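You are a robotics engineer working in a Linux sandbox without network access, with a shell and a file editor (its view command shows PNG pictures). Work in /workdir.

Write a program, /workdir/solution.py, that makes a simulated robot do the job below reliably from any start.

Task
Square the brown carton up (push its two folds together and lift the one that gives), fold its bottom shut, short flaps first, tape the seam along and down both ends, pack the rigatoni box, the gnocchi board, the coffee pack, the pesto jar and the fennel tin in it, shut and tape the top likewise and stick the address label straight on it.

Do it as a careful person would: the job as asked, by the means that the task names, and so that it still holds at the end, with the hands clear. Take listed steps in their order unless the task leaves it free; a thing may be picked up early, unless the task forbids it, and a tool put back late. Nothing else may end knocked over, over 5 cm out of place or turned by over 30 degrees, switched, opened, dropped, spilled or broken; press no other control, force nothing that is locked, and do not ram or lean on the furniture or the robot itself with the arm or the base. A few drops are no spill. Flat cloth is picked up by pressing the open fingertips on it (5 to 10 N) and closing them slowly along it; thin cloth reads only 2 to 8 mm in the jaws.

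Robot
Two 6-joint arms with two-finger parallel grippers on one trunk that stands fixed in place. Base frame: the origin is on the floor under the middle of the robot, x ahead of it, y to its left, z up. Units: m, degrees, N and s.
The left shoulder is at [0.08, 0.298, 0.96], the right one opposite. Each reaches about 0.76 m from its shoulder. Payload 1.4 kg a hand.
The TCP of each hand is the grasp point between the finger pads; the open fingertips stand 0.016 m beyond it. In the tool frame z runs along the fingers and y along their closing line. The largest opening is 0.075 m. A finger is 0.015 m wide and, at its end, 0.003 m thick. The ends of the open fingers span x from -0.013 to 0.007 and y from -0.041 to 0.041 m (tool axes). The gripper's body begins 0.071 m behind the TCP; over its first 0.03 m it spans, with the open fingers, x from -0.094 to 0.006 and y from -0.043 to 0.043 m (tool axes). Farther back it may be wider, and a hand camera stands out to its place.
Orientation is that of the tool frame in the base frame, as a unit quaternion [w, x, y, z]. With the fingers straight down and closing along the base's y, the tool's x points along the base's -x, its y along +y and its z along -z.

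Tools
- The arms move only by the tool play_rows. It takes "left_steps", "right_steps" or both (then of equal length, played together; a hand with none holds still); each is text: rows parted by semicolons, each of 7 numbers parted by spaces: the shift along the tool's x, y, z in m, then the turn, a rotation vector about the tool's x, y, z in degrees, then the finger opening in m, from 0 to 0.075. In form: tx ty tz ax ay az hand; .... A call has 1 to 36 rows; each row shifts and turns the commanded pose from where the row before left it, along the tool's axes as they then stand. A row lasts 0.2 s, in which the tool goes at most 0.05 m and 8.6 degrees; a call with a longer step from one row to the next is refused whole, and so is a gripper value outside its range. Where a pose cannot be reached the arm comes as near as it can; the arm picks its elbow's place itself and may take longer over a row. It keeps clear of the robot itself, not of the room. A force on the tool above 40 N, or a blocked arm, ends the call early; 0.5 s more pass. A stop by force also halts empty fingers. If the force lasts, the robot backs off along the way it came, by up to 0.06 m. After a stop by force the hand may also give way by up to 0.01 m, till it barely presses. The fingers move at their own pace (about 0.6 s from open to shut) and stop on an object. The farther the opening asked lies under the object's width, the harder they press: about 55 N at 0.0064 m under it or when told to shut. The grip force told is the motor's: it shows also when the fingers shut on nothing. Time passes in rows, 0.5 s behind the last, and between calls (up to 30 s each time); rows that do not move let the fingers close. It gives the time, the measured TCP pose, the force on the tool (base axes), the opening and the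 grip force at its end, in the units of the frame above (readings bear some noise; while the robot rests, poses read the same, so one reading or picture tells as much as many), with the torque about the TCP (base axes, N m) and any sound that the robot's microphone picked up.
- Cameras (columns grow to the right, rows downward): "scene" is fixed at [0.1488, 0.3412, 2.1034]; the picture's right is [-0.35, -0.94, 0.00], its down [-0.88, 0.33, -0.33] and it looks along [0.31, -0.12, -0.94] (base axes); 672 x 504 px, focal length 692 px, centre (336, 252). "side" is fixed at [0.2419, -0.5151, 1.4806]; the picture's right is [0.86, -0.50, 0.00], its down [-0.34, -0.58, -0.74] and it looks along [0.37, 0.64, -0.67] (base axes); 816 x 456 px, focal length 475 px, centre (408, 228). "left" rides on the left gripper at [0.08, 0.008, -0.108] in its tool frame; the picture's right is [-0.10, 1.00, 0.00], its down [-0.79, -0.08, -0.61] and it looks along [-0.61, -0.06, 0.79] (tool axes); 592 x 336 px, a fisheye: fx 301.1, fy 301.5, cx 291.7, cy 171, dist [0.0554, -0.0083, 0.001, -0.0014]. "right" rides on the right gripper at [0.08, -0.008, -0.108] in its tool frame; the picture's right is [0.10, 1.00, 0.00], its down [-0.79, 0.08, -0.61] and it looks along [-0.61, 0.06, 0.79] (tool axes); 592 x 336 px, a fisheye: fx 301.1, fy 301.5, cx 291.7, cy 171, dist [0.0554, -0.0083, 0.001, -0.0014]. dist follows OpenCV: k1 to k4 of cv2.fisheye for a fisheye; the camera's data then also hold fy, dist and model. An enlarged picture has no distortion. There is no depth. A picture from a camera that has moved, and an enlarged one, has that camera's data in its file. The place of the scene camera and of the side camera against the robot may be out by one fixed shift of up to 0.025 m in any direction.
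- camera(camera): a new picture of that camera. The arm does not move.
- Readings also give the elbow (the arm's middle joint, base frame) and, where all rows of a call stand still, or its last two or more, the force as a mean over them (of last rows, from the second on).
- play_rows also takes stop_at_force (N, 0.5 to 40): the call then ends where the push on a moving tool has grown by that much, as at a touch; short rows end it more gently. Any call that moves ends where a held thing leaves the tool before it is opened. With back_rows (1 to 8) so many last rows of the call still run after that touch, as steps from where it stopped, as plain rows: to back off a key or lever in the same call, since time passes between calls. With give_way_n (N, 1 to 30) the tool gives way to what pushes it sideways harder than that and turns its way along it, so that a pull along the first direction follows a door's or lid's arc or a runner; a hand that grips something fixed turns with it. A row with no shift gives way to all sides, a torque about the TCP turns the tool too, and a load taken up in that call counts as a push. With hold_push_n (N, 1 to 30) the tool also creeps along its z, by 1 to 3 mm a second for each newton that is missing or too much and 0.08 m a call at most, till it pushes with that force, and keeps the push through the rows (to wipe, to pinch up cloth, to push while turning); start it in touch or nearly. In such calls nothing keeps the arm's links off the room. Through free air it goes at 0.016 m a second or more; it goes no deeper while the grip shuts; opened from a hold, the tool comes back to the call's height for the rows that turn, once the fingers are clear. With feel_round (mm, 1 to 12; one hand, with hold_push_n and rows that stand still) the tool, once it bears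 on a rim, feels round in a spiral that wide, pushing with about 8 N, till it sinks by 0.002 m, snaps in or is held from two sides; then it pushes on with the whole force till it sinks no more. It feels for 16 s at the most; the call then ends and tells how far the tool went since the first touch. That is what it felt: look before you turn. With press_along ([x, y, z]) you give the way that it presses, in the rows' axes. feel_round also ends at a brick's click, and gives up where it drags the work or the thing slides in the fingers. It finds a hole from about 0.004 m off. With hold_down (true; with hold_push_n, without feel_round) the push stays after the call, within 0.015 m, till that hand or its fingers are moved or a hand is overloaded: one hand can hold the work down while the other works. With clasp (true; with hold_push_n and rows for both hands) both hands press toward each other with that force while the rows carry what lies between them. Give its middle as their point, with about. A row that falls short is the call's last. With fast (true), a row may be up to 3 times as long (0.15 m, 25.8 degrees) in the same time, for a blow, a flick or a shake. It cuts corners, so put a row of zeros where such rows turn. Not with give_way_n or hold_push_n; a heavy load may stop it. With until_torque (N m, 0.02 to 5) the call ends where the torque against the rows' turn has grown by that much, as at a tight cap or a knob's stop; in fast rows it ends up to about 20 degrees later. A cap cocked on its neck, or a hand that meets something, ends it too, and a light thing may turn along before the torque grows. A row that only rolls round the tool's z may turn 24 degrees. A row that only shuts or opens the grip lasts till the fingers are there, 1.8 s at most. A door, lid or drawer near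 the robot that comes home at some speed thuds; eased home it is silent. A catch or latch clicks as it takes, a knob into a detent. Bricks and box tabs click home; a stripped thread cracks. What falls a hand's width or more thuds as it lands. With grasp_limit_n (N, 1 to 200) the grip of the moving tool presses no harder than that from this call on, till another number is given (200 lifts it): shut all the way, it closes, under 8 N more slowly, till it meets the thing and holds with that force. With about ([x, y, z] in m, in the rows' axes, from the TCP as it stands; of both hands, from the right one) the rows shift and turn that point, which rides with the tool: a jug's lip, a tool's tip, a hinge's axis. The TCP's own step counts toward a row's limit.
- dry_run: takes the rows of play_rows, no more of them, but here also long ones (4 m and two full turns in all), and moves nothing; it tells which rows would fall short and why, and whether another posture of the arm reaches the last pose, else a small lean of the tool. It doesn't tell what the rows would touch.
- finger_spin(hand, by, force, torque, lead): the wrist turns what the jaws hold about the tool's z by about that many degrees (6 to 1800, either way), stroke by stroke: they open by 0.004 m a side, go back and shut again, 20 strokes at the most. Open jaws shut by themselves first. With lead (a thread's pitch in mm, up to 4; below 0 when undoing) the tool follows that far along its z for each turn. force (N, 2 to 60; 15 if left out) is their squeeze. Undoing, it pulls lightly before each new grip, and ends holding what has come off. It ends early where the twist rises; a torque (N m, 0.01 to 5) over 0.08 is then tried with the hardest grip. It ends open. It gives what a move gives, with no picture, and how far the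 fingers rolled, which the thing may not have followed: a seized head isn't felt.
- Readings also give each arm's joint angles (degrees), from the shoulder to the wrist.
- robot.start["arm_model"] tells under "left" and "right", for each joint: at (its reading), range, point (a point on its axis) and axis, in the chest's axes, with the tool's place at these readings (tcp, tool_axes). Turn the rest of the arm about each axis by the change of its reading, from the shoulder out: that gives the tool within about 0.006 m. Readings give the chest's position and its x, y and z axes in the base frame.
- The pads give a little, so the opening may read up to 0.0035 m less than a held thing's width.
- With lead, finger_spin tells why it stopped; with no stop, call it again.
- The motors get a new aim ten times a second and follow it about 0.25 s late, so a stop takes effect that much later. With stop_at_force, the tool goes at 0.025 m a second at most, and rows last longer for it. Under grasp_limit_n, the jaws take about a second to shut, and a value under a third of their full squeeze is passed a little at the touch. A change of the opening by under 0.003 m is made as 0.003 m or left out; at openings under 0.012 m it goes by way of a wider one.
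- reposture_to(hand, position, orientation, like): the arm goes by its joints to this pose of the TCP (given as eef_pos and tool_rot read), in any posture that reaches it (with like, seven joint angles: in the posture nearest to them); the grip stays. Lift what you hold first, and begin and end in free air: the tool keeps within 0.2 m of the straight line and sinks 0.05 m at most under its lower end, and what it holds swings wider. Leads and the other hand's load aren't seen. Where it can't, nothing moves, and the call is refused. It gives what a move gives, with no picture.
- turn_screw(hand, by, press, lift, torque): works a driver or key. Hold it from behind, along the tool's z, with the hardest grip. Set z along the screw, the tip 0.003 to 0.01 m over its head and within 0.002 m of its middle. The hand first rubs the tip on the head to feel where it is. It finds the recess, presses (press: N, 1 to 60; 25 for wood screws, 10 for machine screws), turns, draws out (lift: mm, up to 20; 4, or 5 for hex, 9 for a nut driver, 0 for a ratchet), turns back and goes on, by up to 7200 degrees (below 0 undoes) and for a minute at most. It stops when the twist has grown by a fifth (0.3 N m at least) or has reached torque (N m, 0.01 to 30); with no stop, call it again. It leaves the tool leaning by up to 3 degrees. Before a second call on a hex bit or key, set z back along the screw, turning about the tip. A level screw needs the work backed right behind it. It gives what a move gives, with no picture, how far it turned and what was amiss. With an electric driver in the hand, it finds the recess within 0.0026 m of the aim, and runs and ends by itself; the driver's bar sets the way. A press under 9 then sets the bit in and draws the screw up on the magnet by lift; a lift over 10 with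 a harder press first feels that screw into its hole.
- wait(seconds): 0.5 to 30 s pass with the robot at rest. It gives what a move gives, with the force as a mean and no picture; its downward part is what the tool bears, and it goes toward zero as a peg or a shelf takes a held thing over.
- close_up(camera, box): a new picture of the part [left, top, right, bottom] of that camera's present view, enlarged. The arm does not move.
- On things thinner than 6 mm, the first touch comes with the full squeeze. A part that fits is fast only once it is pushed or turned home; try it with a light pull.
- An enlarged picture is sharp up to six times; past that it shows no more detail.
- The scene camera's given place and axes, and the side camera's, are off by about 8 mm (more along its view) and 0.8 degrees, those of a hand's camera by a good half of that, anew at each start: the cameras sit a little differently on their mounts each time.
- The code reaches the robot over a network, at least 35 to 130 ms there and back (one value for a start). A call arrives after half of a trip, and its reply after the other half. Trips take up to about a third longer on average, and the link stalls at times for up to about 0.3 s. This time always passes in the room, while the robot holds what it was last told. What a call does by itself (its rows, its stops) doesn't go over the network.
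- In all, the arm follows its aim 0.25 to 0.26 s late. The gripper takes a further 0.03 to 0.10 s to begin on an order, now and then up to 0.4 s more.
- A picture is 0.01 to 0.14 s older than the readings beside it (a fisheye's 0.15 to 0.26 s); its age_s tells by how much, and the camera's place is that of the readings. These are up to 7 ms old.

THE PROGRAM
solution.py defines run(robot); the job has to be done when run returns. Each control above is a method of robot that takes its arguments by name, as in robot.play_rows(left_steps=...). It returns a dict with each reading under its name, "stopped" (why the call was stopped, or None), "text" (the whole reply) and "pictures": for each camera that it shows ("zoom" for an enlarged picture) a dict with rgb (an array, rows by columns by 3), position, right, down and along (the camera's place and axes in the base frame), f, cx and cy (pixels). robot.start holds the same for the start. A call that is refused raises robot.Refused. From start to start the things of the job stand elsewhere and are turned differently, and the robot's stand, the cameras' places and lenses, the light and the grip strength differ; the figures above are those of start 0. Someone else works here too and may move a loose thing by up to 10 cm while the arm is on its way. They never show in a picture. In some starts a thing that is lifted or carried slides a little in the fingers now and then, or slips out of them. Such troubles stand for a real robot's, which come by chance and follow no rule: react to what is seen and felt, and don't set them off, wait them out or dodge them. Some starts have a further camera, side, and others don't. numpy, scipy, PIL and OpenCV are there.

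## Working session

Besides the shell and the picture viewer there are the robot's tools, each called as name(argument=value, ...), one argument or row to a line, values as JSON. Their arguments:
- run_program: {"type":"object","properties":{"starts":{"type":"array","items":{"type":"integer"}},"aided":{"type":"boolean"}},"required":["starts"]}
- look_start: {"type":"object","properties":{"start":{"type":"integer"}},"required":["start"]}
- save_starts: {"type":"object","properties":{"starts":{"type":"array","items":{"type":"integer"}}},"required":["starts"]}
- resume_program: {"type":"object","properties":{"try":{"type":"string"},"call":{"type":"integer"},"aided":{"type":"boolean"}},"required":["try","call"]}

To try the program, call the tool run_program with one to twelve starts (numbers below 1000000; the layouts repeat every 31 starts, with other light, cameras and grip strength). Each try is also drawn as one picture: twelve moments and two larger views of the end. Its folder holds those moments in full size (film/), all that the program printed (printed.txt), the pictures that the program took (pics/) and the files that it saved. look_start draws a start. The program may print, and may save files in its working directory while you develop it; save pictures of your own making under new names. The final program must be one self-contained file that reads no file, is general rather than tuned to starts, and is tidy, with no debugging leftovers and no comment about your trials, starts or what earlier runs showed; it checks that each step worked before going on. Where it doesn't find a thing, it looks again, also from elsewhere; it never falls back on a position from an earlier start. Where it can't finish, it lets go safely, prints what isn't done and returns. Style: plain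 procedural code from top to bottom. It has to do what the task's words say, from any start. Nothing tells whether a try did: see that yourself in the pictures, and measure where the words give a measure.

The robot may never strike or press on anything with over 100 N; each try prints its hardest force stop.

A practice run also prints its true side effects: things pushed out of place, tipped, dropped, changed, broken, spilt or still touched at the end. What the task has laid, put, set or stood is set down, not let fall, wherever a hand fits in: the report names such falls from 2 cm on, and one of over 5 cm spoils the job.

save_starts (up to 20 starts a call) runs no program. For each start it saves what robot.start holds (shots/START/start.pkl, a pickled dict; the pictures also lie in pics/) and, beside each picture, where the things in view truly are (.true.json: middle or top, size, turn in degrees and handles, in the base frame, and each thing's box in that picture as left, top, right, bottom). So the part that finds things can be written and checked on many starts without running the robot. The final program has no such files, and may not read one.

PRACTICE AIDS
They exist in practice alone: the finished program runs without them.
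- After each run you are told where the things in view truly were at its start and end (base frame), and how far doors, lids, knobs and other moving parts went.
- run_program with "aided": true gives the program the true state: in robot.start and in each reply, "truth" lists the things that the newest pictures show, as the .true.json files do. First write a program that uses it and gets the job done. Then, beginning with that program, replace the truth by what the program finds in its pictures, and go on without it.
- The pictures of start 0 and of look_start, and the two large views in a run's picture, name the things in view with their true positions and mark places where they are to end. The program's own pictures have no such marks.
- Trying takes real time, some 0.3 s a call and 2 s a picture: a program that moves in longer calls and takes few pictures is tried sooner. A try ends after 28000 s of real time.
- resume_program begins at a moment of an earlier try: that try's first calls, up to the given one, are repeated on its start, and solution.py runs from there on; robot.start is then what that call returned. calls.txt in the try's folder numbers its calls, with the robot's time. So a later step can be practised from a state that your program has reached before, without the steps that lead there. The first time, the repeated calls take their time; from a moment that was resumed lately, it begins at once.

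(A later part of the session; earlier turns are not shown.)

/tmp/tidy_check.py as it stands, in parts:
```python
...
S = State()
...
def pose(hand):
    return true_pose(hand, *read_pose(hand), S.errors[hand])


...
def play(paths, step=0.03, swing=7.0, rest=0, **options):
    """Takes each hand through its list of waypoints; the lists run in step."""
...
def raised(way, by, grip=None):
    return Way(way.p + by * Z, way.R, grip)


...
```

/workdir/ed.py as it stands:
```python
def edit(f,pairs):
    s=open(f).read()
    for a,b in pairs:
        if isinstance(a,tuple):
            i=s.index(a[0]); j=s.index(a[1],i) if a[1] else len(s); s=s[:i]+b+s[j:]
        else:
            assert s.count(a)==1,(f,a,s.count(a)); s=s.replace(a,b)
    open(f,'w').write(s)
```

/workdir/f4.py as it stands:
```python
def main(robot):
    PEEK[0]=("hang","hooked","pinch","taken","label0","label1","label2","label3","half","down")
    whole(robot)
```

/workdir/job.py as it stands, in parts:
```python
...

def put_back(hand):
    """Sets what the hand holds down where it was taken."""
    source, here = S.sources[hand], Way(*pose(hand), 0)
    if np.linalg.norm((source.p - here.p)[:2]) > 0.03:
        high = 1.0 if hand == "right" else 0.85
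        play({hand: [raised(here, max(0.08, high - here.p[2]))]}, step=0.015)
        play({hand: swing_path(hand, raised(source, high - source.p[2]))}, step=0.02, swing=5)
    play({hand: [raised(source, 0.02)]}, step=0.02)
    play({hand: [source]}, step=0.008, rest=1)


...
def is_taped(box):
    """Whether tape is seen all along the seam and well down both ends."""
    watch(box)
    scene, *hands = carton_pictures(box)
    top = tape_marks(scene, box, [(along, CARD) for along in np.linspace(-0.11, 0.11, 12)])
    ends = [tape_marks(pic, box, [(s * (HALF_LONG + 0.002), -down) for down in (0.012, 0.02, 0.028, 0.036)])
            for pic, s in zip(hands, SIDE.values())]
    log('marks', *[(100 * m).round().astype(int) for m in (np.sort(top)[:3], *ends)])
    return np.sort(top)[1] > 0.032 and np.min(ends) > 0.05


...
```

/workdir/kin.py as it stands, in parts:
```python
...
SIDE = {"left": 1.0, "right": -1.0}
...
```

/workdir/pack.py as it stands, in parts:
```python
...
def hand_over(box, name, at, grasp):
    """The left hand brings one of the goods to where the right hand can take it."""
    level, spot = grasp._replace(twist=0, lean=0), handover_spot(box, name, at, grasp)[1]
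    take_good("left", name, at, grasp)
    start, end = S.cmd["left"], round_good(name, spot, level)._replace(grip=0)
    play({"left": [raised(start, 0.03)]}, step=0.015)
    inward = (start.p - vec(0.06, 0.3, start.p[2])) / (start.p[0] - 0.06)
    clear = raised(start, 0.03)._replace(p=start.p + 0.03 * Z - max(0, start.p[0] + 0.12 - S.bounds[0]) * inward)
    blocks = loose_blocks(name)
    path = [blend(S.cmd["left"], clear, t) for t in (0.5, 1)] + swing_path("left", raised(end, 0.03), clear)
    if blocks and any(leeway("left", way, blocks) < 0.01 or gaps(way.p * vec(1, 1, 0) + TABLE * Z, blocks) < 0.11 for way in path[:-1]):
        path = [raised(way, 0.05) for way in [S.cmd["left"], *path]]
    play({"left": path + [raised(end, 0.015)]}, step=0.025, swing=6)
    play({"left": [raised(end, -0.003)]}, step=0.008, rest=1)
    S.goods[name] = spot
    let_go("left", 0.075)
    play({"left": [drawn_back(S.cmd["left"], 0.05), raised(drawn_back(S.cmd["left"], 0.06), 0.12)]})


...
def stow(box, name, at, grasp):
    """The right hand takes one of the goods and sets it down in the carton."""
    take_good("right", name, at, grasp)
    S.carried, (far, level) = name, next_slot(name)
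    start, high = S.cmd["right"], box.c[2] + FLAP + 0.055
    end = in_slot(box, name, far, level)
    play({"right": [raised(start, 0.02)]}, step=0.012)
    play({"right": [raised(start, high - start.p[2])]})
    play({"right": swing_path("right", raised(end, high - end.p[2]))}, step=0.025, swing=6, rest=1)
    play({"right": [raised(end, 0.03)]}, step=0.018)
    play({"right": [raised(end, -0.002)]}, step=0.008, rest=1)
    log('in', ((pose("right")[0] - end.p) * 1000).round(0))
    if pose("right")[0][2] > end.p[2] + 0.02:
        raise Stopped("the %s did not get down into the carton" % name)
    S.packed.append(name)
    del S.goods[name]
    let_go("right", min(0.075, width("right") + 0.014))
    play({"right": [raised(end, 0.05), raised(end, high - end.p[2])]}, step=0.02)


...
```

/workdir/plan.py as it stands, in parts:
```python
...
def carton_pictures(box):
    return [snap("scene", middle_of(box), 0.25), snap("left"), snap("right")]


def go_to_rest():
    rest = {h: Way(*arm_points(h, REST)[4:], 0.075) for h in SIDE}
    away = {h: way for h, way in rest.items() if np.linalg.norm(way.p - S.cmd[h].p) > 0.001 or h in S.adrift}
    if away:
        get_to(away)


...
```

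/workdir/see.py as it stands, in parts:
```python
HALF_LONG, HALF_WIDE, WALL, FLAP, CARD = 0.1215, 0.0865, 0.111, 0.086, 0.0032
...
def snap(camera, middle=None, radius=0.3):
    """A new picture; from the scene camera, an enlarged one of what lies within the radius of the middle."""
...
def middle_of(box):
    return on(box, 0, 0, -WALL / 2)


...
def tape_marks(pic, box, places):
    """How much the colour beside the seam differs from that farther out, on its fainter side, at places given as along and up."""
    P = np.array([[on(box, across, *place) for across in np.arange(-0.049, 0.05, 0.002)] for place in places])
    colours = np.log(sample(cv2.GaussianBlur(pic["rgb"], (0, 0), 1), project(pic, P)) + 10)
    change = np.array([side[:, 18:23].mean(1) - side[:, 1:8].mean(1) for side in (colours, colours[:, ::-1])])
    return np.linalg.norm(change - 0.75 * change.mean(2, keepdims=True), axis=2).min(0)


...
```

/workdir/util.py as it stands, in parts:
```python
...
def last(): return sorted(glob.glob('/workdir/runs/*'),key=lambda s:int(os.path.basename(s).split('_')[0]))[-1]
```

View /workdir/v/m.png

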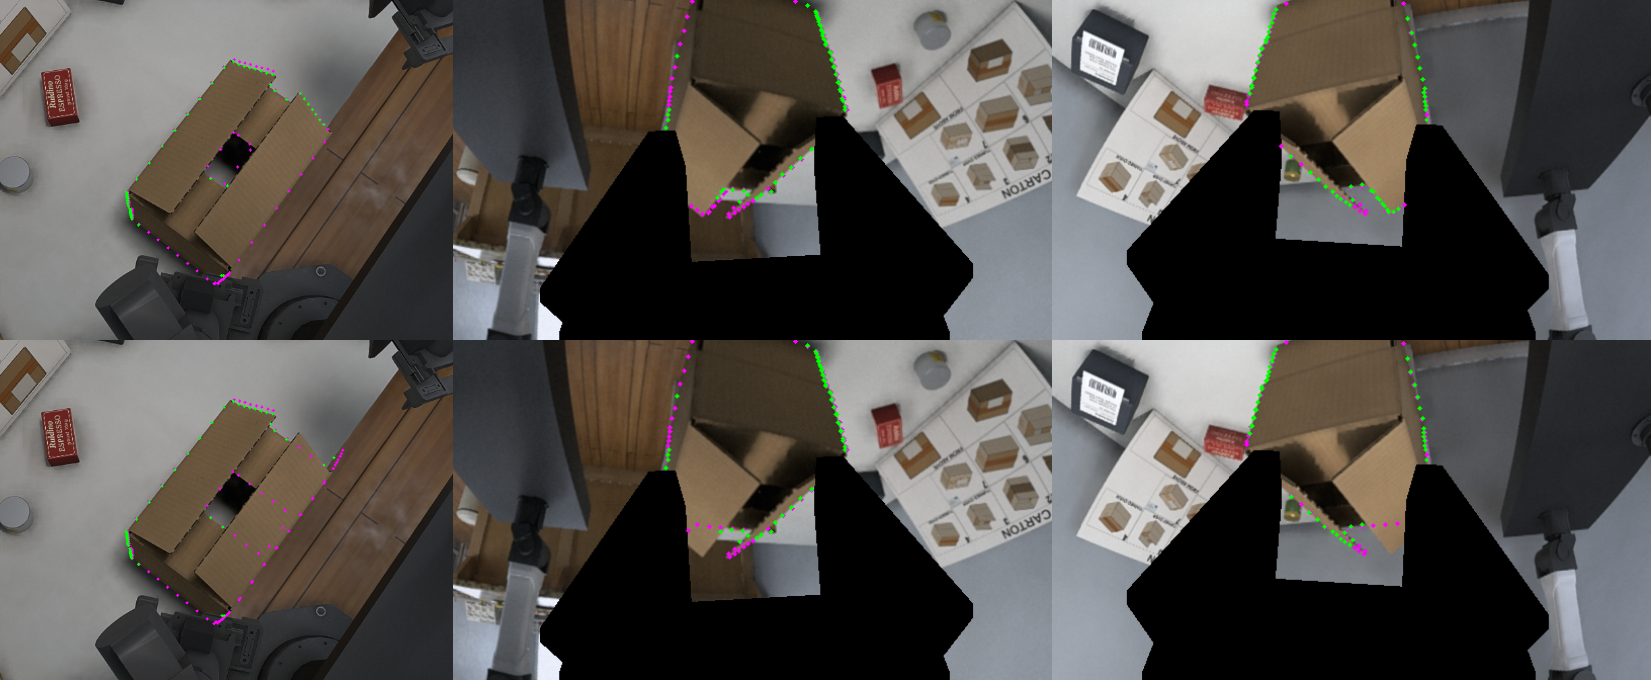

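```bash
cd /workdir; export OMP_NUM_THREADS=1 OPENBLAS_NUM_THREADS=1; cat > e1.py <<'E'
from ed import edit
edit('job.py',[
('''def put_back(hand):''','''def set_down(hand, way):
    """Lowers what the hand holds to just under the waypoint, or till it is felt to stand: it may have slid in the fingers."""
    for up in (0.012, -0.0025):
        if S.last[hand + "_ft_force"][2] < 14 or pose(hand)[0][2] < S.cmd[hand].p[2] + 0.005:
            play({hand: [raised(way, up)]}, step=0.008, rest=1)


def put_back(hand):'''),
('''    play({hand: [raised(source, 0.02)]}, step=0.02)
    play({hand: [source]}, step=0.008, rest=1)
''','''    play({hand: [raised(source, 0.028)]}, step=0.02)
    set_down(hand, source)
'''),
])
edit('pack.py',[
('''path + [raised(end, 0.015)]}, step=0.025, swing=6)
    play({"left": [raised(end, -0.003)]}, step=0.008, rest=1)
''','''path + [raised(end, 0.026)]}, step=0.025, swing=6)
    set_down("left", end)
'''),
('''    play({"right": [raised(end, -0.002)]}, step=0.008, rest=1)
''','''    set_down("right", end)
'''),
])
E
python3 e1.py; grep -n "labelling_spot" pack.py; sed -n '/^def labelling_spot/,/^$/p' pack.py; grep -n "_ft_force" dry*.py | head -3; (timeout 560 python3 dry.py f4.py 0 1 2 3 4 5 6 7 8 9 10 11 12 13 14 15 > /tmp/a0 2>&1 &); timeout 560 python3 dry.py f4.py 17 18 19 20 21 22 23 24 25 26 27 28 29 30 2>&1 | sed 's/sight.*//' | cut -c1-230; sleep 30; sed 's/sight.*//' /tmp/a0 | cut -c1-230
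```

```text
254:def labelling_spot():
325:        box = bring_carton(locate(box).box, labelling_spot())
def labelling_spot():
    return free_spot(standing((0.46, -0.04), -15, SHUT, SHUT), labelling, (0, -10, 10), in_the_way if S.label else lambda box: 0)

17 48,-12/0 48,-11/0 48,-14/0 42,-4/0 42,-12/50 45,-8/0 44,-7/0 43,-17/0 42,-6/0 46,-12/50 46,-4/-15 | r:tried 23/0 r:
18 36,-5/0 36,-4/0 36,-12/0 44,-7/0 42,-6/0 42,-12/50 45,-8/0 44,-7/0 43,-17/0 42,-6/0 45,-11/50 46,-4/-15 | r:tried 23/0 l:cut_tape 16/0 l:tried 16/0 70 38 [0.   0.08 0.  ] 0.05 pes 24 low 0 
19 39,-15/0 39,-14/0 39,-13/0 42,-4/0 42,-12/50 45,-8/0 44,-7/0 42,-17/0 42,-6/0 45,-11/50 46,-4/-15 | r:tried 23/0 l:cut_tape 16/0 l:tried 16/0 54 34 [ 0.    0.04 -2.  ] 0 low 0 
20 38,-11/3 38,-10/3 38,-13/3 42,-4/0 42,-12/50 45,-8/0 44,-7/0 43,-17/0 42,-6/0 46,-12/50 46,-4/-15 | r:tried 23/0 l:cut_tape 16/0 l:tried 16/0 47 40 [-0.02  0.04  0.  ] 0 gno 21 low 0 
21 44,-9/3 44,-9/3 44,-12/3 42,-4/0 42,-12/50 45,-8/0 44,-7/0 43,-17/0 42,-6/0 46,-12/50 46,-2/-15 | r:tried 23/0 r:
22 44,-1/20 45,-4/20 42,-4/0 42,-12/50 45,-8/0 44,-7/0 43,-15/0 42,-6/0 45,-11/50 41,8/-25 | r:break_cr 20/0 r:tried 23/0 r:swing_wa 21/0 l:cut_tape 16/0 l:tried 16/0 r:take_lab 16/0  low 0 
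23 42,-10/17 42,-10/17 41,-9/17 44,-7/0 42,-4/0 42,-12/50 45,-8/0 44,-7/0 43,-17/0 42,-6/0 46,-12/50 46,-4/-15 | r:break_cr 25/0 r:tried 25/0 l:cut_tape 16/0 l:tried 16/0 65 31 [0.   0.02 0.  ] 0 low 0 
24 37,-5/-5 37,-4/-5 36,-10/-5 42,-9/0 42,-4/0 40,-11/50 45,-6/0 44,-7/0 39,-17/0 42,-6/0 45,-5/50 46,-4/-15 | l:tried 16/0 l:cut_tape 16/0 98 57 [ 0.04  0.06 -0.  ] 0.05 low 0 
25 47,-5/14 47,-5/14 47,-4/14 42,-4/0 42,-12/50 45,-8/0 44,-7/0 43,-17/0 42,-6/0 46,-10/50 46,-4/-15 | r:break_cr 20/0 r:tried 23/0 r:
26 36,-16/8 36,-16/8 36,-16/8 44,-11/0 36,-5/0 42,-12/50 46,-11/0 44,-11/0 43,-17/0 42,-6/0 46,-12/50 46,-2/-15 | r:tried 23/0 l:cut_tape 16/0 l:tried 16/0 55 45 [-0.02  0.06 -8.  ] 0.1 low 0 
27 38,-8/0 38,-7/0 38,-8/0 42,-4/0 42,-12/50 45,-8/0 44,-7/0 43,-17/0 42,-6/0 45,-11/50 46,7/-15 | r:tried 23/0 l:cut_tape 16/0 l:tried 16/0 55 39 [-0.08 -0.02 -6.  ] 0 low 0 
28 41,-4/28 42,-4/28 44,-7/0 42,-4/0 42,-12/50 45,-8/0 44,-7/0 43,-17/0 42,-6/0 45,-11/50 40,-4/-15 | r:break_cr 23/0 r:move 15/0 r:tried 25/0 r:swing_wa 25/0 l:cut_tape 16/0 l:tried 16/0 rig 4 low 0 
29 38,-13/0 38,-12/0 38,-14/0 42,-4/0 42,-12/50 45,-8/0 44,-7/0 43,-17/0 42,-6/0 46,-12/50 48,1/-15 | r:tried 23/0 l:cut_tape 16/0 l:tried 16/0 45 31 [-0.02  0.04  1.  ] 0 low 0 
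30 45,-2/-18 45,-1/-18 44,-4/-18 44,-7/0 42,-4/0 40,-10/50 44,-8/0 44,-7/0 43,-17/0 42,-6/0 45,-2/50 47,3/-15 | l:break_cr 14/0 l:tried 32/0 l:swing_wa 18/0 l:cut_tape 32/0 105 53 [-0.02  0.02 18.  ] 0 fen 4 pes 96 pes 30 low 0 
0 41,-3/0 41,-2/0 41,-4/0 44,-4/0 42,-4/0 42,-12/50 45,-8/0 44,-7/0 43,-17/0 42,-6/0 45,-11/50 41,-4/-15 | r:tried 23/0 r:
1 43,-13/1 43,-12/1 43,-20/1 43,-12/0 42,-12/50 43,-12/0 43,-12/0 43,-17/0 42,-6/0 46,-12/50 44,-4/-15 | r:lean_far 31/0 r:fold_lon 24/0 r:tried 24/0 r:
2 46,-9/13 45,-9/13 45,-7/13 42,-4/0 42,-12/50 45,-8/0 44,-7/0 43,-17/0 42,-6/0 46,-12/50 46,-4/-15 | r:break_cr 22/0 r:tried 23/0 r:
3 46,-10/-10 46,-9/-10 46,-10/-10 44,-4/0 42,-4/0 42,-12/50 45,-8/0 44,-7/0 43,-17/0 42,-6/0 46,-11/50 43,10/-15 | r:tried 23/0 r:
4 36,0/0 36,1/0 36,-4/0 44,-7/0 42,-4/0 42,-12/50 44,-8/0 44,-7/0 43,-15/0 42,-6/0 45,-11/50 44,-2/-15 | r:tried 23/0 l:cut_tape 16/0 l:tried 16/0 36 29 [-0.02  0.02  4.  ] 0 cof 18 cof 15 cof 14 low 0 
5 42,-12/9 43,-13/9 42,-4/0 42,-12/50 45,-8/0 44,-7/0 43,-17/0 42,-6/0 46,-12/50 46,-4/-15 | r:tried 23/0 l:cut_tape 16/0 l:tried 16/0  low 0 
6 44,-20/-12 44,-19/-12 44,-21/-12 43,-10/0 42,-12/50 45,-10/0 44,-10/0 43,-17/0 42,-6/0 46,-12/50 45,-4/-15 | r:lean_far 23/0 r:fold_lon 22/0 r:tried 23/0 r:
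7 41,-14/0 41,-13/0 41,-14/0 42,-4/0 42,-12/50 45,-8/0 44,-7/0 43,-17/0 42,-6/0 46,-12/50 46,-4/-15 | r:tried 23/0 l:cut_tape 16/0 l:tried 16/0 45 35 [ 0.    0.06 11.  ] 0 cof 59 low 0 
8 39,-14/0 39,-13/0 39,-18/0 42,-7/0 42,-12/50 44,-8/0 44,-7/0 43,-17/0 42,-6/0 46,-12/50 46,-4/-15 | r:tried 23/0 l:cut_tape 16/0 l:tried 16/0 47 33 [-0.02  0.04  0.  ] 0 pes 8 low 0 
9 39,-9/0 39,-8/0 39,-4/0 42,-4/0 42,-12/50 45,-8/0 44,-7/0 43,-17/0 42,-6/0 45,-12/50 46,-4/-15 | r:tried 23/0 l:cut_tape 16/0 l:tried 16/0 47 33 [-0.02  0.04  0.  ] 0 low 0 
10 45,-1/0 45,-0/0 45,-6/0 42,-4/0 42,-12/50 45,-8/0 44,-7/0 43,-16/0 42,-6/0 45,-11/50 37,2/-15 | r:tried 23/0 l:cut_tape 16/0 l:tried 16/0 73 40 [-0.04  0.02  0.  ] 0 low 0 
11 44,1/0 44,2/0 44,-4/0 42,-4/0 42,-12/50 45,-8/0 44,-7/0 43,-16/0 42,-6/0 45,-11/50 37,-1/-15 | r:tried 23/0 l:cut_tape 16/0 l:tried 16/0 47 31 [-0.02  0.04  0.  ] 0 gno 20 low 0 
12 43,-14/6 43,-14/6 43,-10/6 42,-4/0 42,-12/50 45,-8/0 44,-7/0 43,-17/0 42,-6/0 46,-12/50 46,0/-15 | r:tried 23/0 r:
13 47,-7/11 47,-6/11 47,-8/11 43,-4/0 42,-12/50 45,-8/0 44,-7/0 43,-17/0 42,-6/0 46,-12/50 45,-4/-15 | r:break_cr 20/0 r:tried 23/0 r:
14 46,-5/0 46,-4/0 46,-5/0 49,-5/0 46,-4/0 46,-9/50 46,-8/0 46,-7/0 46,-18/0 46,-6/0 46,-12/50 46,-4/-15 | r:fetch_gu 15/0 r:
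15 43,-18/-9 44,-17/-9 44,-15/-9 42,-4/0 42,-12/50 45,-8/0 44,-7/0 43,-17/0 42,-6/0 46,-12/50 46,0/-15 | r:tried 23/0 r:
```

```bash
cd /workdir; export OMP_NUM_THREADS=1 OPENBLAS_NUM_THREADS=1; sed -n '/^def tape_seam/,$p' job.py | tail -20; cat > e1.py <<'E'
from ed import edit
edit('job.py',[
('''    scene, *hands = carton_pictures(box)
    top = tape_marks(scene, box, [(along, CARD) for along in np.linspace(-0.11, 0.11, 12)])
    ends = [tape_marks(pic, box, [(s * (HALF_LONG + 0.002), -down) for down in (0.012, 0.02, 0.028, 0.036)])
            for pic, s in zip(hands, SIDE.values())]
''','''    ends = [tape_marks(snap(h), box, [(s * (HALF_LONG + 0.002), -down) for down in (0.012, 0.02, 0.028, 0.036)])
            for h, s in SIDE.items()]
    go_to_rest()
    top = tape_marks(snap("scene", middle_of(box), 0.25), box, [(along, CARD) for along in np.linspace(-0.11, 0.11, 12)])
'''),
])
E
python3 e1.py; timeout 300 python3 dry.py f4.py 1 2>&1 | cut -c1-300; python3 tidy.py /tmp/tc.py; python3 build.py f4.py; mkdir -p bak10; cp kin.py mot.py see.py plan.py job.py pack.py bak10
```

```text
            return_gun()
        box = locate(box._replace(upper=SHUT), box._replace(upper=SPRUNG)).box
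        if box.upper == SHUT and (laid or left == 1):
            box, strips = bring_carton(box, next_spot()), strips + 1
            if is_taped(box):
                return box
            if strips == 3 or left == 1:
                print("Not sure: the tape holds, but it is not seen all along the seam and down both ends.")
                return box
        if laid:
            press_firmer()
    raise Unfinished("the tape does not hold the flaps")


def tape_bottom(box):
    return tape_seam(box, tipping_spot)


def tape_top(box):
    return tape_seam(box, labelling_spot)
room 99 77 [-0.08  0.08 -1.  ] -0.1
at 43,-13/1
low 0
at 43,-12/1
at 43,-20/1
at 43,-12/0
at 42,-12/50
handle 2.00 [0. 0.] 0.0 15
sight 0.90 [-0.  0.]
edge -0
up [ 0.  4. 24.]
on [-0. 28. 24.]
sunk -0
end [ 0.  0. -0.]
over [ -0.   8. -13.]
far wall [  0.   0. -17.]
cut 52 0
back [0. 0.] 0.0
at 43,-12/0
at 43,-12/0
at 43,-17/0
l cof 2.0/0/0
r cof 2.0/0/0
in [ 0.  0. -2.]
l gno 2.0/0/0
r gno 2.0/0/0
in [ 0.  0. -2.]
l rig 2.0/0/0
r rig 2.0/0/0
in [ 0.  0. -2.]
l fen 2.0/0/0
r fen 2.0/0/0
in [ 0.  0. -2.]
l pes 2.0/0/0
r pes 2.0/0/0
in [ 0.  0. -2.]
at 42,-6/0
at 46,-12/50
handle 2.00 [0. 0.] 0.0 15
sight 0.90 [-0.  0.]
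edge -0
up [ 0.  4. 24.]
on [-0. 28. 24.]
sunk 0
end [ 0. -0. -0.]
over [ -0.   8. -13.]
far wall [  0.   0. -17.]
cut 52 0
back [0. 0.] 0.0
at 44,-4/-15
label 
still 2.00 0
label w 0
left 0.00
stuck 2.00 [0. 0. 0.] 0.0
EASED right 49 lean_far_flap [ 0.49 -0.34  1.03] [ -25.   26.   80.   80.   21. -146.] 31deg 0mm
EASED right 65 fold_long_flaps [ 0.52 -0.32  1.02] [-14.  58.  14. 108.  43. -69.] 24deg 0mm
EASED right 66 tried [ 0.52 -0.32  1.02] [-14.  58.  14. 108.  43. -69.] 24deg 0mm
EASED right 84 sight_roller [ 0.68 -0.45  1.1 ] [-25.  59.  14.  70.  43.  15.] 17deg 0mm
EASED left 117 cut_tape [0.48 0.08 1.1 ] [ 12.  51.  14. 100.  26. -73.] 16deg 0mm
EASED left 124 tried [0.48 0.08 1.1 ] [ 12.  51.  14. 100.  26. -73.] 16deg 0mm
END 407 957.6

unused in labelling_spot {'box'}
S unread set()
undefined set() lines 2270 longest 159
```

run_program(
  starts=[106,107,108,110,111,112,113,114,115,116,124,125],
)

```text
start 106: the program ran to its end; ended at 1234 s after 647 calls; force stops 0; side effects: none; picture: runs/075_start106/film.png
truly, at the start (base frame, m): brown carton middle [0.474, -0.026, 0.742], turned -79.0 degrees; rigatoni box middle [0.342, 0.19, 0.761], turned -87.0 degrees; brown carton inside top [0.425, -0.035, 0.828], turned -79.0 degrees; gnocchi board middle [0.484, 0.462, 0.748], turned -173.0 degrees; coffee pack middle [0.616, 0.366, 0.76], turned 23.0 degrees; pesto jar middle [0.57, 0.205, 0.766], turned -112.0 degrees; fennel tin middle [0.399, 0.363, 0.76], turned 102.0 degrees; address label middle [0.763, -0.204, 0.815], turned -67.0 degrees; brown carton left bottom flap middle [0.374, -0.008, 0.749], turned to 0.0 degrees (shut 90.0, open 0.0); brown carton front bottom flap middle [0.377, -0.044, 0.742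], turned to 0.0 degrees (shut 90.0, open 0.0); brown carton back bottom flap middle [0.408, -0.211, 0.752], turned to 0.0 degrees (shut 90.0, open 0.0); brown carton left wall middle [0.468, 0.009, 0.749], turned to 2.0 degrees (shut 90.0, open 0.0); brown carton back wall middle [0.505, -0.193, 0.752], turned to 178.0 degrees (shut 90.0, open 0.0); brown carton left top flap middle [0.561, 0.026, 0.749], turned to 0.0 degrees (shut 90.0, open 0.0); brown carton front top flap middle [0.571, -0.008, 0.742], turned to 0.0 degrees (shut 90.0, open 0.0); brown carton back top flap middle [0.602, -0.175, 0.752], turned to 0.0 degrees (shut 90.0, open 0.0)
truly, at the end (base frame, m): brown carton middle [0.534, -0.059, 0.797], turned -105.0 degrees; rigatoni box middle [0.491, -0.075, 0.768], turned -107.0 degrees; brown carton inside top [0.45, -0.036, 0.748], turned -105.0 degrees; gnocchi board middle [0.421, -0.054, 0.755], turned 75.0 degrees; coffee pack middle [0.426, -0.054, 0.783], turned -104.0 degrees; pesto jar middle [0.445, 0.03, 0.774], turned -77.0 degrees; fennel tin middle [0.512, 0.017, 0.767], turned 115.0 degrees; address label middle [0.491, -0.044, 0.855], turned -15.0 degrees; brown carton right top flap middle [0.429, -0.112, 0.849], turned to 89.9 degrees (shut 90.0, open 0.0); brown carton right wall middle [0.418, -0.154, 0.797], turned to 89.8 degrees (shut 90.0, open 0.0); brown carton back top flap middle [0.408, -0.025, 0.853], turned to 90.2 degrees (shut 90.0, open 0.0); brown carton back wall middle [0.366, -0.014, 0.797], turned to 90.2 degrees (shut 90.0, open 0.0); red tape gun middle [0.449, -0.415, 0.769], turned 13.0 degrees; brown carton left top flap middle [0.471, 0.04, 0.849], turned to 89.9 degrees (shut 90.0, open 0.0); brown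 carton left wall middle [0.482, 0.081, 0.797], turned to 89.8 degrees (shut 90.0, open 0.0); brown carton front top flap middle [0.492, -0.048, 0.853], turned to 90.2 degrees (shut 90.0, open 0.0)
truly, parts that move: brown carton left bottom flap turns from 90 (shut) to 0 (open) degrees: 0 at the start, 0 to 118.5 on the way, 89.7 at the end; brown carton front bottom flap turns from 90 (shut) to 0 (open) degrees: 0 at the start, 0 to 90.3 on the way, 90 at the end; brown carton back bottom flap turns from 90 (shut) to 0 (open) degrees: 0 at the start, 0 to 90.3 on the way, 90 at the end; brown carton left wall turns from 90 (shut) to 0 (open) degrees: 2 at the start, 2 to 135 on the way, 89.8 at the end; brown carton back wall turns from 90 (shut) to 0 (open) degrees: 178 at the start, 45 to 178 on the way, 90.2 at the end; brown carton left top flap turns from 90 (shut) to 0 (open) degrees: 0 at the start, 0 to 112.4 on the way, 89.9 at the end; brown carton front top flap turns from 90 (shut) to 0 (open) degrees: 0 at the start, 0 to 90.3 on the way, 90.2 at the end; brown carton back top flap turns from 90 (shut) to 0 (open) degrees: 0 at the start, -0.8 to 90.3 on the way, 90.2 at the end
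Stopped: stopped in row 5 (right hand): the held thing left the tool; the commanded pose is now the measured one
Stopped: stopped in row 3 (left hand): the held thing left the tool; the commanded pose is now the measured one

start 107: the program ran to its end; ended at 1208 s after 642 calls; force stops 0; side effects: none; picture: runs/075_start107/film.png
truly, at the start (base frame, m): brown carton middle [0.474, 0.041, 0.742], turned -84.0 degrees; rigatoni box middle [0.462, 0.321, 0.761], turned -91.0 degrees; brown carton inside top [0.425, 0.036, 0.828], turned -84.0 degrees; gnocchi board middle [0.69, 0.194, 0.748], turned -21.0 degrees; coffee pack middle [0.657, 0.316, 0.76], turned -80.0 degrees; pesto jar middle [0.467, 0.461, 0.766], turned -75.0 degrees; fennel tin middle [0.559, 0.473, 0.76], turned 50.0 degrees; address label middle [0.818, -0.253, 0.815], turned -104.0 degrees; brown carton front bottom flap middle [0.376, 0.032, 0.742], turned to 0.0 degrees (shut 90.0, open 0.0); brown carton back bottom flap middle [0.392, -0.138, 0.752], turned to 0.0 degrees (shut 90.0, open 0.0); brown carton left bottom flap middle [0.376, 0.067, 0.749], turned to 0.0 degrees (shut 90.0, open 0.0); brown carton right bottom flap middle [0.4, -0.172, 0.745], turned to -0.0 degrees (shut 90.0, open 0.0); brown carton back wall middle [0.491, -0.128, 0.752], turned to 178.0 degrees (shut 90.0, open 0.0); brown carton left wall middle [0.471, 0.076, 0.749], turned to 2.0 degrees (shut 90.0, open 0.0); brown carton right wall middle [0.494, -0.163, 0.745], turned to 2.0 degrees (shut 90.0, open 0.0); brown carton front top flap middle [0.572, 0.051, 0.742], turned to 0.0 degrees (shut 90.0, open 0.0)
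truly, at the end (base frame, m): brown carton middle [0.55, -0.06, 0.797], turned -104.0 degrees; rigatoni box middle [0.501, -0.077, 0.768], turned 75.0 degrees; brown carton inside top [0.465, -0.039, 0.748], turned -104.0 degrees; gnocchi board middle [0.436, -0.053, 0.794], turned -103.0 degrees; coffee pack middle [0.436, -0.057, 0.766], turned -102.0 degrees; fennel tin middle [0.456, 0.031, 0.767], turned 6.0 degrees; address label middle [0.501, -0.049, 0.855], turned -14.0 degrees; brown carton right top flap middle [0.446, -0.116, 0.849], turned to 89.9 degrees (shut 90.0, open 0.0); brown carton right wall middle [0.436, -0.158, 0.797], turned to 89.6 degrees (shut 90.0, open 0.0); brown carton back top flap middle [0.423, -0.029, 0.853], turned to 90.2 degrees (shut 90.0, open 0.0); brown carton back wall middle [0.381, -0.019, 0.797], turned to 90.4 degrees (shut 90.0, open 0.0); brown carton right bottom flap middle [0.446, -0.116, 0.745], turned to 89.7 degrees (shut 90.0, open 0.0); brown carton left top flap middle [0.484, 0.037, 0.849], turned to 89.9 degrees (shut 90.0, open 0.0); brown carton left wall middle [0.495, 0.079, 0.797], turned to 89.6 degrees (shut 90.0, open 0.0); brown carton front top flap middle [0.508, -0.05, 0.853], turned to 90.2 degrees (shut 90.0, open 0.0); brown carton back bottom flap middle [0.423, -0.029, 0.742], turned to 90.0 degrees (shut 90.0, open 0.0)
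truly, parts that move: brown carton front bottom flap turns from 90 (shut) to 0 (open) degrees: 0 at the start, 0 to 90.3 on the way, 90 at the end; brown carton back bottom flap turns from 90 (shut) to 0 (open) degrees: 0 at the start, 0 to 90.3 on the way, 90 at the end; brown carton left bottom flap turns from 90 (shut) to 0 (open) degrees: 0 at the start, 0 to 117.5 on the way, 89.7 at the end; brown carton right bottom flap turns from 90 (shut) to 0 (open) degrees: -0 at the start, -0 to 117.9 on the way, 89.7 at the end; brown carton back wall turns from 90 (shut) to 0 (open) degrees: 178 at the start, 45 to 178 on the way, 90.4 at the end; brown carton left wall turns from 90 (shut) to 0 (open) degrees: 2 at the start, 2 to 135 on the way, 89.6 at the end; brown carton right wall turns from 90 (shut) to 0 (open) degrees: 2 at the start, 2 to 135 on the way, 89.6 at the end; brown carton front top flap turns from 90 (shut) to 0 (open) degrees: 0 at the start, -8.9 to 90.3 on the way, 90.2 at the end
Stopped: stopped in row 4 (right hand): the held thing left the tool; the commanded pose is now the measured one

start 108: the program ran to its end; ended at 1173 s after 602 calls; force stops 0; side effects: none; picture: runs/075_start108/film.png
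truly, at the start (base frame, m): brown carton middle [0.468, -0.075, 0.742], turned -99.0 degrees; rigatoni box middle [0.386, 0.316, 0.761], turned -46.0 degrees; brown carton inside top [0.419, -0.068, 0.828], turned -99.0 degrees; gnocchi board middle [0.59, 0.198, 0.748], turned 91.0 degrees; coffee pack middle [0.497, 0.15, 0.76], turned -122.0 degrees; pesto jar middle [0.332, 0.204, 0.766], turned -19.0 degrees; fennel tin middle [0.493, 0.292, 0.76], turned 89.0 degrees; address label middle [0.707, -0.294, 0.815], turned -96.0 degrees; brown carton front bottom flap middle [0.37, -0.061, 0.742], turned to 0.0 degrees (shut 90.0, open 0.0); brown carton left bottom flap middle [0.379, -0.027, 0.749], turned to 0.0 degrees (shut 90.0, open 0.0); brown carton back bottom flap middle [0.345, -0.229, 0.752], turned to 0.0 degrees (shut 90.0, open 0.0); brown carton right bottom flap middle [0.343, -0.264, 0.745], turned to -0.0 degrees (shut 90.0, open 0.0); brown carton left wall middle [0.473, -0.041, 0.749], turned to 2.0 degrees (shut 90.0, open 0.0); brown carton back wall middle [0.442, -0.243, 0.752], turned to 178.0 degrees (shut 90.0, open 0.0); brown carton right wall middle [0.437, -0.278, 0.745], turned to 2.0 degrees (shut 90.0, open 0.0); brown carton left top flap middle [0.567, -0.055, 0.749], turned to 0.0 degrees (shut 90.0, open 0.0)
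truly, at the end (base frame, m): brown carton middle [0.549, -0.02, 0.797], turned -103.0 degrees; rigatoni box middle [0.505, -0.037, 0.768], turned -105.0 degrees; brown carton inside top [0.464, -0.001, 0.748], turned -103.0 degrees; gnocchi board middle [0.439, -0.017, 0.794], turned -102.0 degrees; coffee pack middle [0.437, -0.022, 0.766], turned 77.0 degrees; pesto jar middle [0.528, 0.051, 0.774], turned -1.0 degrees; fennel tin middle [0.458, 0.067, 0.767], turned 117.0 degrees; address label middle [0.504, -0.007, 0.855], turned -13.0 degrees; brown carton right wall middle [0.438, -0.121, 0.797], turned to 89.5 degrees (shut 90.0, open 0.0); brown carton right top flap middle [0.447, -0.078, 0.849], turned to 89.9 degrees (shut 90.0, open 0.0); brown carton back wall middle [0.379, 0.017, 0.797], turned to 90.5 degrees (shut 90.0, open 0.0); brown carton back top flap middle [0.421, 0.007, 0.853], turned to 90.2 degrees (shut 90.0, open 0.0); brown carton left top flap middle [0.482, 0.075, 0.849], turned to 89.9 degrees (shut 90.0, open 0.0); brown carton left wall middle [0.49, 0.117, 0.797], turned to 89.5 degrees (shut 90.0, open 0.0); brown carton right bottom flap middle [0.447, -0.078, 0.745], turned to 89.7 degrees (shut 90.0, open 0.0); red tape gun middle [0.444, -0.512, 0.769], turned 14.0 degrees
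truly, parts that move: brown carton front bottom flap turns from 90 (shut) to 0 (open) degrees: 0 at the start, 0 to 90.3 on the way, 90 at the end; brown carton left bottom flap turns from 90 (shut) to 0 (open) degrees: 0 at the start, 0 to 117.8 on the way, 89.7 at the end; brown carton back bottom flap turns from 90 (shut) to 0 (open) degrees: 0 at the start, 0 to 90.3 on the way, 90 at the end; brown carton right bottom flap turns from 90 (shut) to 0 (open) degrees: -0 at the start, -0 to 115.8 on the way, 89.7 at the end; brown carton left wall turns from 90 (shut) to 0 (open) degrees: 2 at the start, 2 to 135 on the way, 89.5 at the end; brown carton back wall turns from 90 (shut) to 0 (open) degrees: 178 at the start, 45 to 178 on the way, 90.5 at the end; brown carton right wall turns from 90 (shut) to 0 (open) degrees: 2 at the start, 2 to 135 on the way, 89.5 at the end; brown carton left top flap turns from 90 (shut) to 0 (open) degrees: 0 at the start, 0 to 116.9 on the way, 89.9 at the end
Stopped: the tape gun is not where it was seen

start 110: the program ran to its end; ended at 1138 s after 625 calls; force stops 0; side effects: none; picture: runs/075_start110/film.png
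truly, at the start (base frame, m): rigatoni box middle [0.351, 0.26, 0.761], turned -20.0 degrees; brown carton inside top [0.41, -0.095, 0.828], turned -90.0 degrees; gnocchi board middle [0.546, 0.354, 0.748], turned -142.0 degrees; coffee pack middle [0.661, -0.048, 0.76], turned 80.0 degrees; pesto jar middle [0.436, 0.153, 0.766], turned 81.0 degrees; fennel tin middle [0.653, 0.181, 0.76], turned 77.0 degrees; address label middle [0.685, -0.35, 0.815], turned -90.0 degrees; brown carton front bottom flap middle [0.361, -0.095, 0.742], turned to 0.0 degrees (shut 90.0, open 0.0); brown carton left bottom flap middle [0.365, -0.06, 0.749], turned to 0.0 degrees (shut 90.0, open 0.0); brown carton back bottom flap middle [0.361, -0.265, 0.752], turned to 0.0 degrees (shut 90.0, open 0.0); brown carton left wall middle [0.46, -0.06, 0.749], turned to 2.0 degrees (shut 90.0, open 0.0); brown carton right bottom flap middle [0.365, -0.3, 0.745], turned to -0.0 degrees (shut 90.0, open 0.0); brown carton back wall middle [0.46, -0.265, 0.752], turned to 178.0 degrees (shut 90.0, open 0.0); brown carton right wall middle [0.46, -0.3, 0.745], turned to 2.0 degrees (shut 90.0, open 0.0); brown carton left top flap middle [0.555, -0.06, 0.749], turned to 0.0 degrees (shut 90.0, open 0.0); brown carton front top flap middle [0.559, -0.095, 0.742], turned to 0.0 degrees (shut 90.0, open 0.0)
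truly, at the end (base frame, m): brown carton middle [0.555, -0.063, 0.797], turned -104.0 degrees; rigatoni box middle [0.509, -0.075, 0.773], turned 71.0 degrees; brown carton inside top [0.47, -0.042, 0.748], turned -104.0 degrees; gnocchi board middle [0.437, -0.064, 0.755], turned 76.0 degrees; coffee pack middle [0.441, -0.062, 0.783], turned 76.0 degrees; pesto jar middle [0.532, 0.012, 0.774], turned 106.0 degrees; fennel tin middle [0.463, 0.031, 0.767], turned 136.0 degrees; address label middle [0.503, -0.046, 0.855], turned -14.0 degrees; brown carton right top flap middle [0.451, -0.118, 0.849], turned to 89.9 degrees (shut 90.0, open 0.0); brown carton right wall middle [0.441, -0.16, 0.797], turned to 89.9 degrees (shut 90.0, open 0.0); brown carton back top flap middle [0.428, -0.032, 0.853], turned to 90.2 degrees (shut 90.0, open 0.0); brown carton back wall middle [0.386, -0.021, 0.797], turned to 90.1 degrees (shut 90.0, open 0.0); brown carton right bottom flap middle [0.451, -0.118, 0.745], turned to 89.7 degrees (shut 90.0, open 0.0); brown carton left top flap middle [0.489, 0.034, 0.849], turned to 89.9 degrees (shut 90.0, open 0.0); brown carton left wall middle [0.5, 0.076, 0.797], turned to 89.9 degrees (shut 90.0, open 0.0); brown carton front top flap middle [0.513, -0.053, 0.853], turned to 90.2 degrees (shut 90.0, open 0.0)
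truly, parts that move: brown carton front bottom flap turns from 90 (shut) to 0 (open) degrees: 0 at the start, 0 to 90.3 on the way, 90 at the end; brown carton left bottom flap turns from 90 (shut) to 0 (open) degrees: 0 at the start, 0 to 118.4 on the way, 89.7 at the end; brown carton back bottom flap turns from 90 (shut) to 0 (open) degrees: 0 at the start, 0 to 90.3 on the way, 90 at the end; brown carton left wall turns from 90 (shut) to 0 (open) degrees: 2 at the start, 2 to 135 on the way, 89.9 at the end; brown carton right bottom flap turns from 90 (shut) to 0 (open) degrees: -0 at the start, -0 to 120.2 on the way, 89.7 at the end; brown carton back wall turns from 90 (shut) to 0 (open) degrees: 178 at the start, 45 to 178 on the way, 90.1 at the end; brown carton right wall turns from 90 (shut) to 0 (open) degrees: 2 at the start, 2 to 135 on the way, 89.9 at the end; brown carton left top flap turns from 90 (shut) to 0 (open) degrees: 0 at the start, 0 to 119.2 on the way, 89.9 at the end

start 111: the program ran to its end; ended at 1414 s after 753 calls; force stops 0; side effects: none; picture: runs/075_start111/film.png
truly, at the start (base frame, m): brown carton middle [0.36, -0.045, 0.742], turned -90.0 degrees; rigatoni box middle [0.329, 0.349, 0.761], turned -4.0 degrees; brown carton inside top [0.31, -0.045, 0.828], turned -90.0 degrees; gnocchi board middle [0.406, 0.44, 0.748], turned -10.0 degrees; coffee pack middle [0.46, 0.283, 0.76], turned 2.0 degrees; pesto jar middle [0.551, 0.265, 0.766], turned -76.0 degrees; fennel tin middle [0.335, 0.117, 0.76], turned -124.0 degrees; address label middle [0.585, -0.3, 0.815], turned -90.0 degrees; brown carton left bottom flap middle [0.265, -0.01, 0.749], turned to 0.0 degrees (shut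 90.0, open 0.0); brown carton front bottom flap middle [0.261, -0.045, 0.742], turned to 0.0 degrees (shut 90.0, open 0.0); brown carton left wall middle [0.36, -0.01, 0.749], turned to 2.0 degrees (shut 90.0, open 0.0); brown carton back bottom flap middle [0.261, -0.215, 0.752], turned to 0.0 degrees (shut 90.0, open 0.0); brown carton back wall middle [0.36, -0.215, 0.752], turned to 178.0 degrees (shut 90.0, open 0.0); brown carton left top flap middle [0.455, -0.01, 0.749], turned to 0.0 degrees (shut 90.0, open 0.0); brown carton front top flap middle [0.459, -0.045, 0.742], turned to 0.0 degrees (shut 90.0, open 0.0); brown carton back top flap middle [0.459, -0.215, 0.752], turned to 0.0 degrees (shut 90.0, open 0.0)
truly, at the end (base frame, m): brown carton middle [0.534, -0.064, 0.797], turned -106.0 degrees; rigatoni box middle [0.489, -0.08, 0.768], turned -109.0 degrees; brown carton inside top [0.45, -0.04, 0.748], turned -106.0 degrees; gnocchi board middle [0.42, -0.057, 0.755], turned -105.0 degrees; coffee pack middle [0.422, -0.049, 0.783], turned 74.0 degrees; pesto jar middle [0.443, 0.031, 0.774], turned -68.0 degrees; address label middle [0.49, -0.043, 0.855], turned -15.0 degrees; brown carton right top flap middle [0.429, -0.116, 0.849], turned to 89.9 degrees (shut 90.0, open 0.0); brown carton right wall middle [0.417, -0.158, 0.797], turned to 89.7 degrees (shut 90.0, open 0.0); brown carton back top flap middle [0.408, -0.029, 0.853], turned to 90.2 degrees (shut 90.0, open 0.0); red tape gun middle [0.393, -0.457, 0.769], turned 13.0 degrees; brown carton back wall middle [0.366, -0.018, 0.797], turned to 90.3 degrees (shut 90.0, open 0.0); brown carton front top flap middle [0.492, -0.052, 0.853], turned to 90.2 degrees (shut 90.0,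 open 0.0); brown carton left top flap middle [0.471, 0.035, 0.849], turned to 89.9 degrees (shut 90.0, open 0.0); brown carton left wall middle [0.483, 0.077, 0.797], turned to 89.7 degrees (shut 90.0, open 0.0); brown carton back bottom flap middle [0.408, -0.029, 0.742], turned to 90.0 degrees (shut 90.0, open 0.0)
truly, parts that move: brown carton left bottom flap turns from 90 (shut) to 0 (open) degrees: 0 at the start, 0 to 117.4 on the way, 89.7 at the end; brown carton front bottom flap turns from 90 (shut) to 0 (open) degrees: 0 at the start, 0 to 90.3 on the way, 90 at the end; brown carton left wall turns from 90 (shut) to 0 (open) degrees: 2 at the start, 2 to 135 on the way, 89.7 at the end; brown carton back bottom flap turns from 90 (shut) to 0 (open) degrees: 0 at the start, 0 to 90.3 on the way, 90 at the end; brown carton back wall turns from 90 (shut) to 0 (open) degrees: 178 at the start, 45 to 178 on the way, 90.3 at the end; brown carton left top flap turns from 90 (shut) to 0 (open) degrees: 0 at the start, 0 to 115.5 on the way, 89.9 at the end; brown carton front top flap turns from 90 (shut) to 0 (open) degrees: 0 at the start, -7.9 to 90.3 on the way, 90.2 at the end; brown carton back top flap turns from 90 (shut) to 0 (open) degrees: 0 at the start, -12.3 to 90.3 on the way, 90.2 at the end
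Stopped: the fennel tin is not where it was seen
Stopped: the fennel tin is not where it was seen
Stopped: the fennel tin is not where it was seen
Stopped: stopped in row 8 (right hand): the held thing left the tool; the commanded pose is now the measured one
Stopped: stopped in row 6 (right hand): the held thing left the tool; the commanded pose is now the measured one
Stopped: the tape gun is not where it was seen

start 112: the program ran to its end; ended at 1087 s after 585 calls; force stops 0; side effects: none; picture: runs/075_start112/film.png
truly, at the start (base frame, m): brown carton middle [0.387, -0.101, 0.742], turned -88.0 degrees; rigatoni box middle [0.342, 0.201, 0.761], turned -9.0 degrees; brown carton inside top [0.337, -0.102, 0.828], turned -88.0 degrees; gnocchi board middle [0.309, 0.349, 0.748], turned -131.0 degrees; coffee pack middle [0.464, 0.226, 0.76], turned -64.0 degrees; pesto jar middle [0.282, 0.121, 0.766], turned -96.0 degrees; fennel tin middle [0.44, 0.347, 0.76], turned -88.0 degrees; address label middle [0.587, -0.339, 0.815], turned -85.0 degrees; red tape gun middle [0.339, -0.516, 0.769], turned 10.0 degrees; brown carton right bottom flap middle [0.3, -0.309, 0.745], turned to -0.0 degrees (shut 90.0, open 0.0); brown carton back bottom flap middle [0.294, -0.274, 0.752], turned to 0.0 degrees (shut 90.0, open 0.0); brown carton back wall middle [0.393, -0.27, 0.752], turned to 178.0 degrees (shut 90.0, open 0.0); brown carton left bottom flap middle [0.291, -0.069, 0.749], turned to 0.0 degrees (shut 90.0, open 0.0); brown carton left wall middle [0.386, -0.066, 0.749], turned to 2.0 degrees (shut 90.0, open 0.0); brown carton front bottom flap middle [0.288, -0.104, 0.742], turned to 0.0 degrees (shut 90.0, open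 0.0); brown carton back top flap middle [0.492, -0.267, 0.752], turned to 0.0 degrees (shut 90.0, open 0.0)
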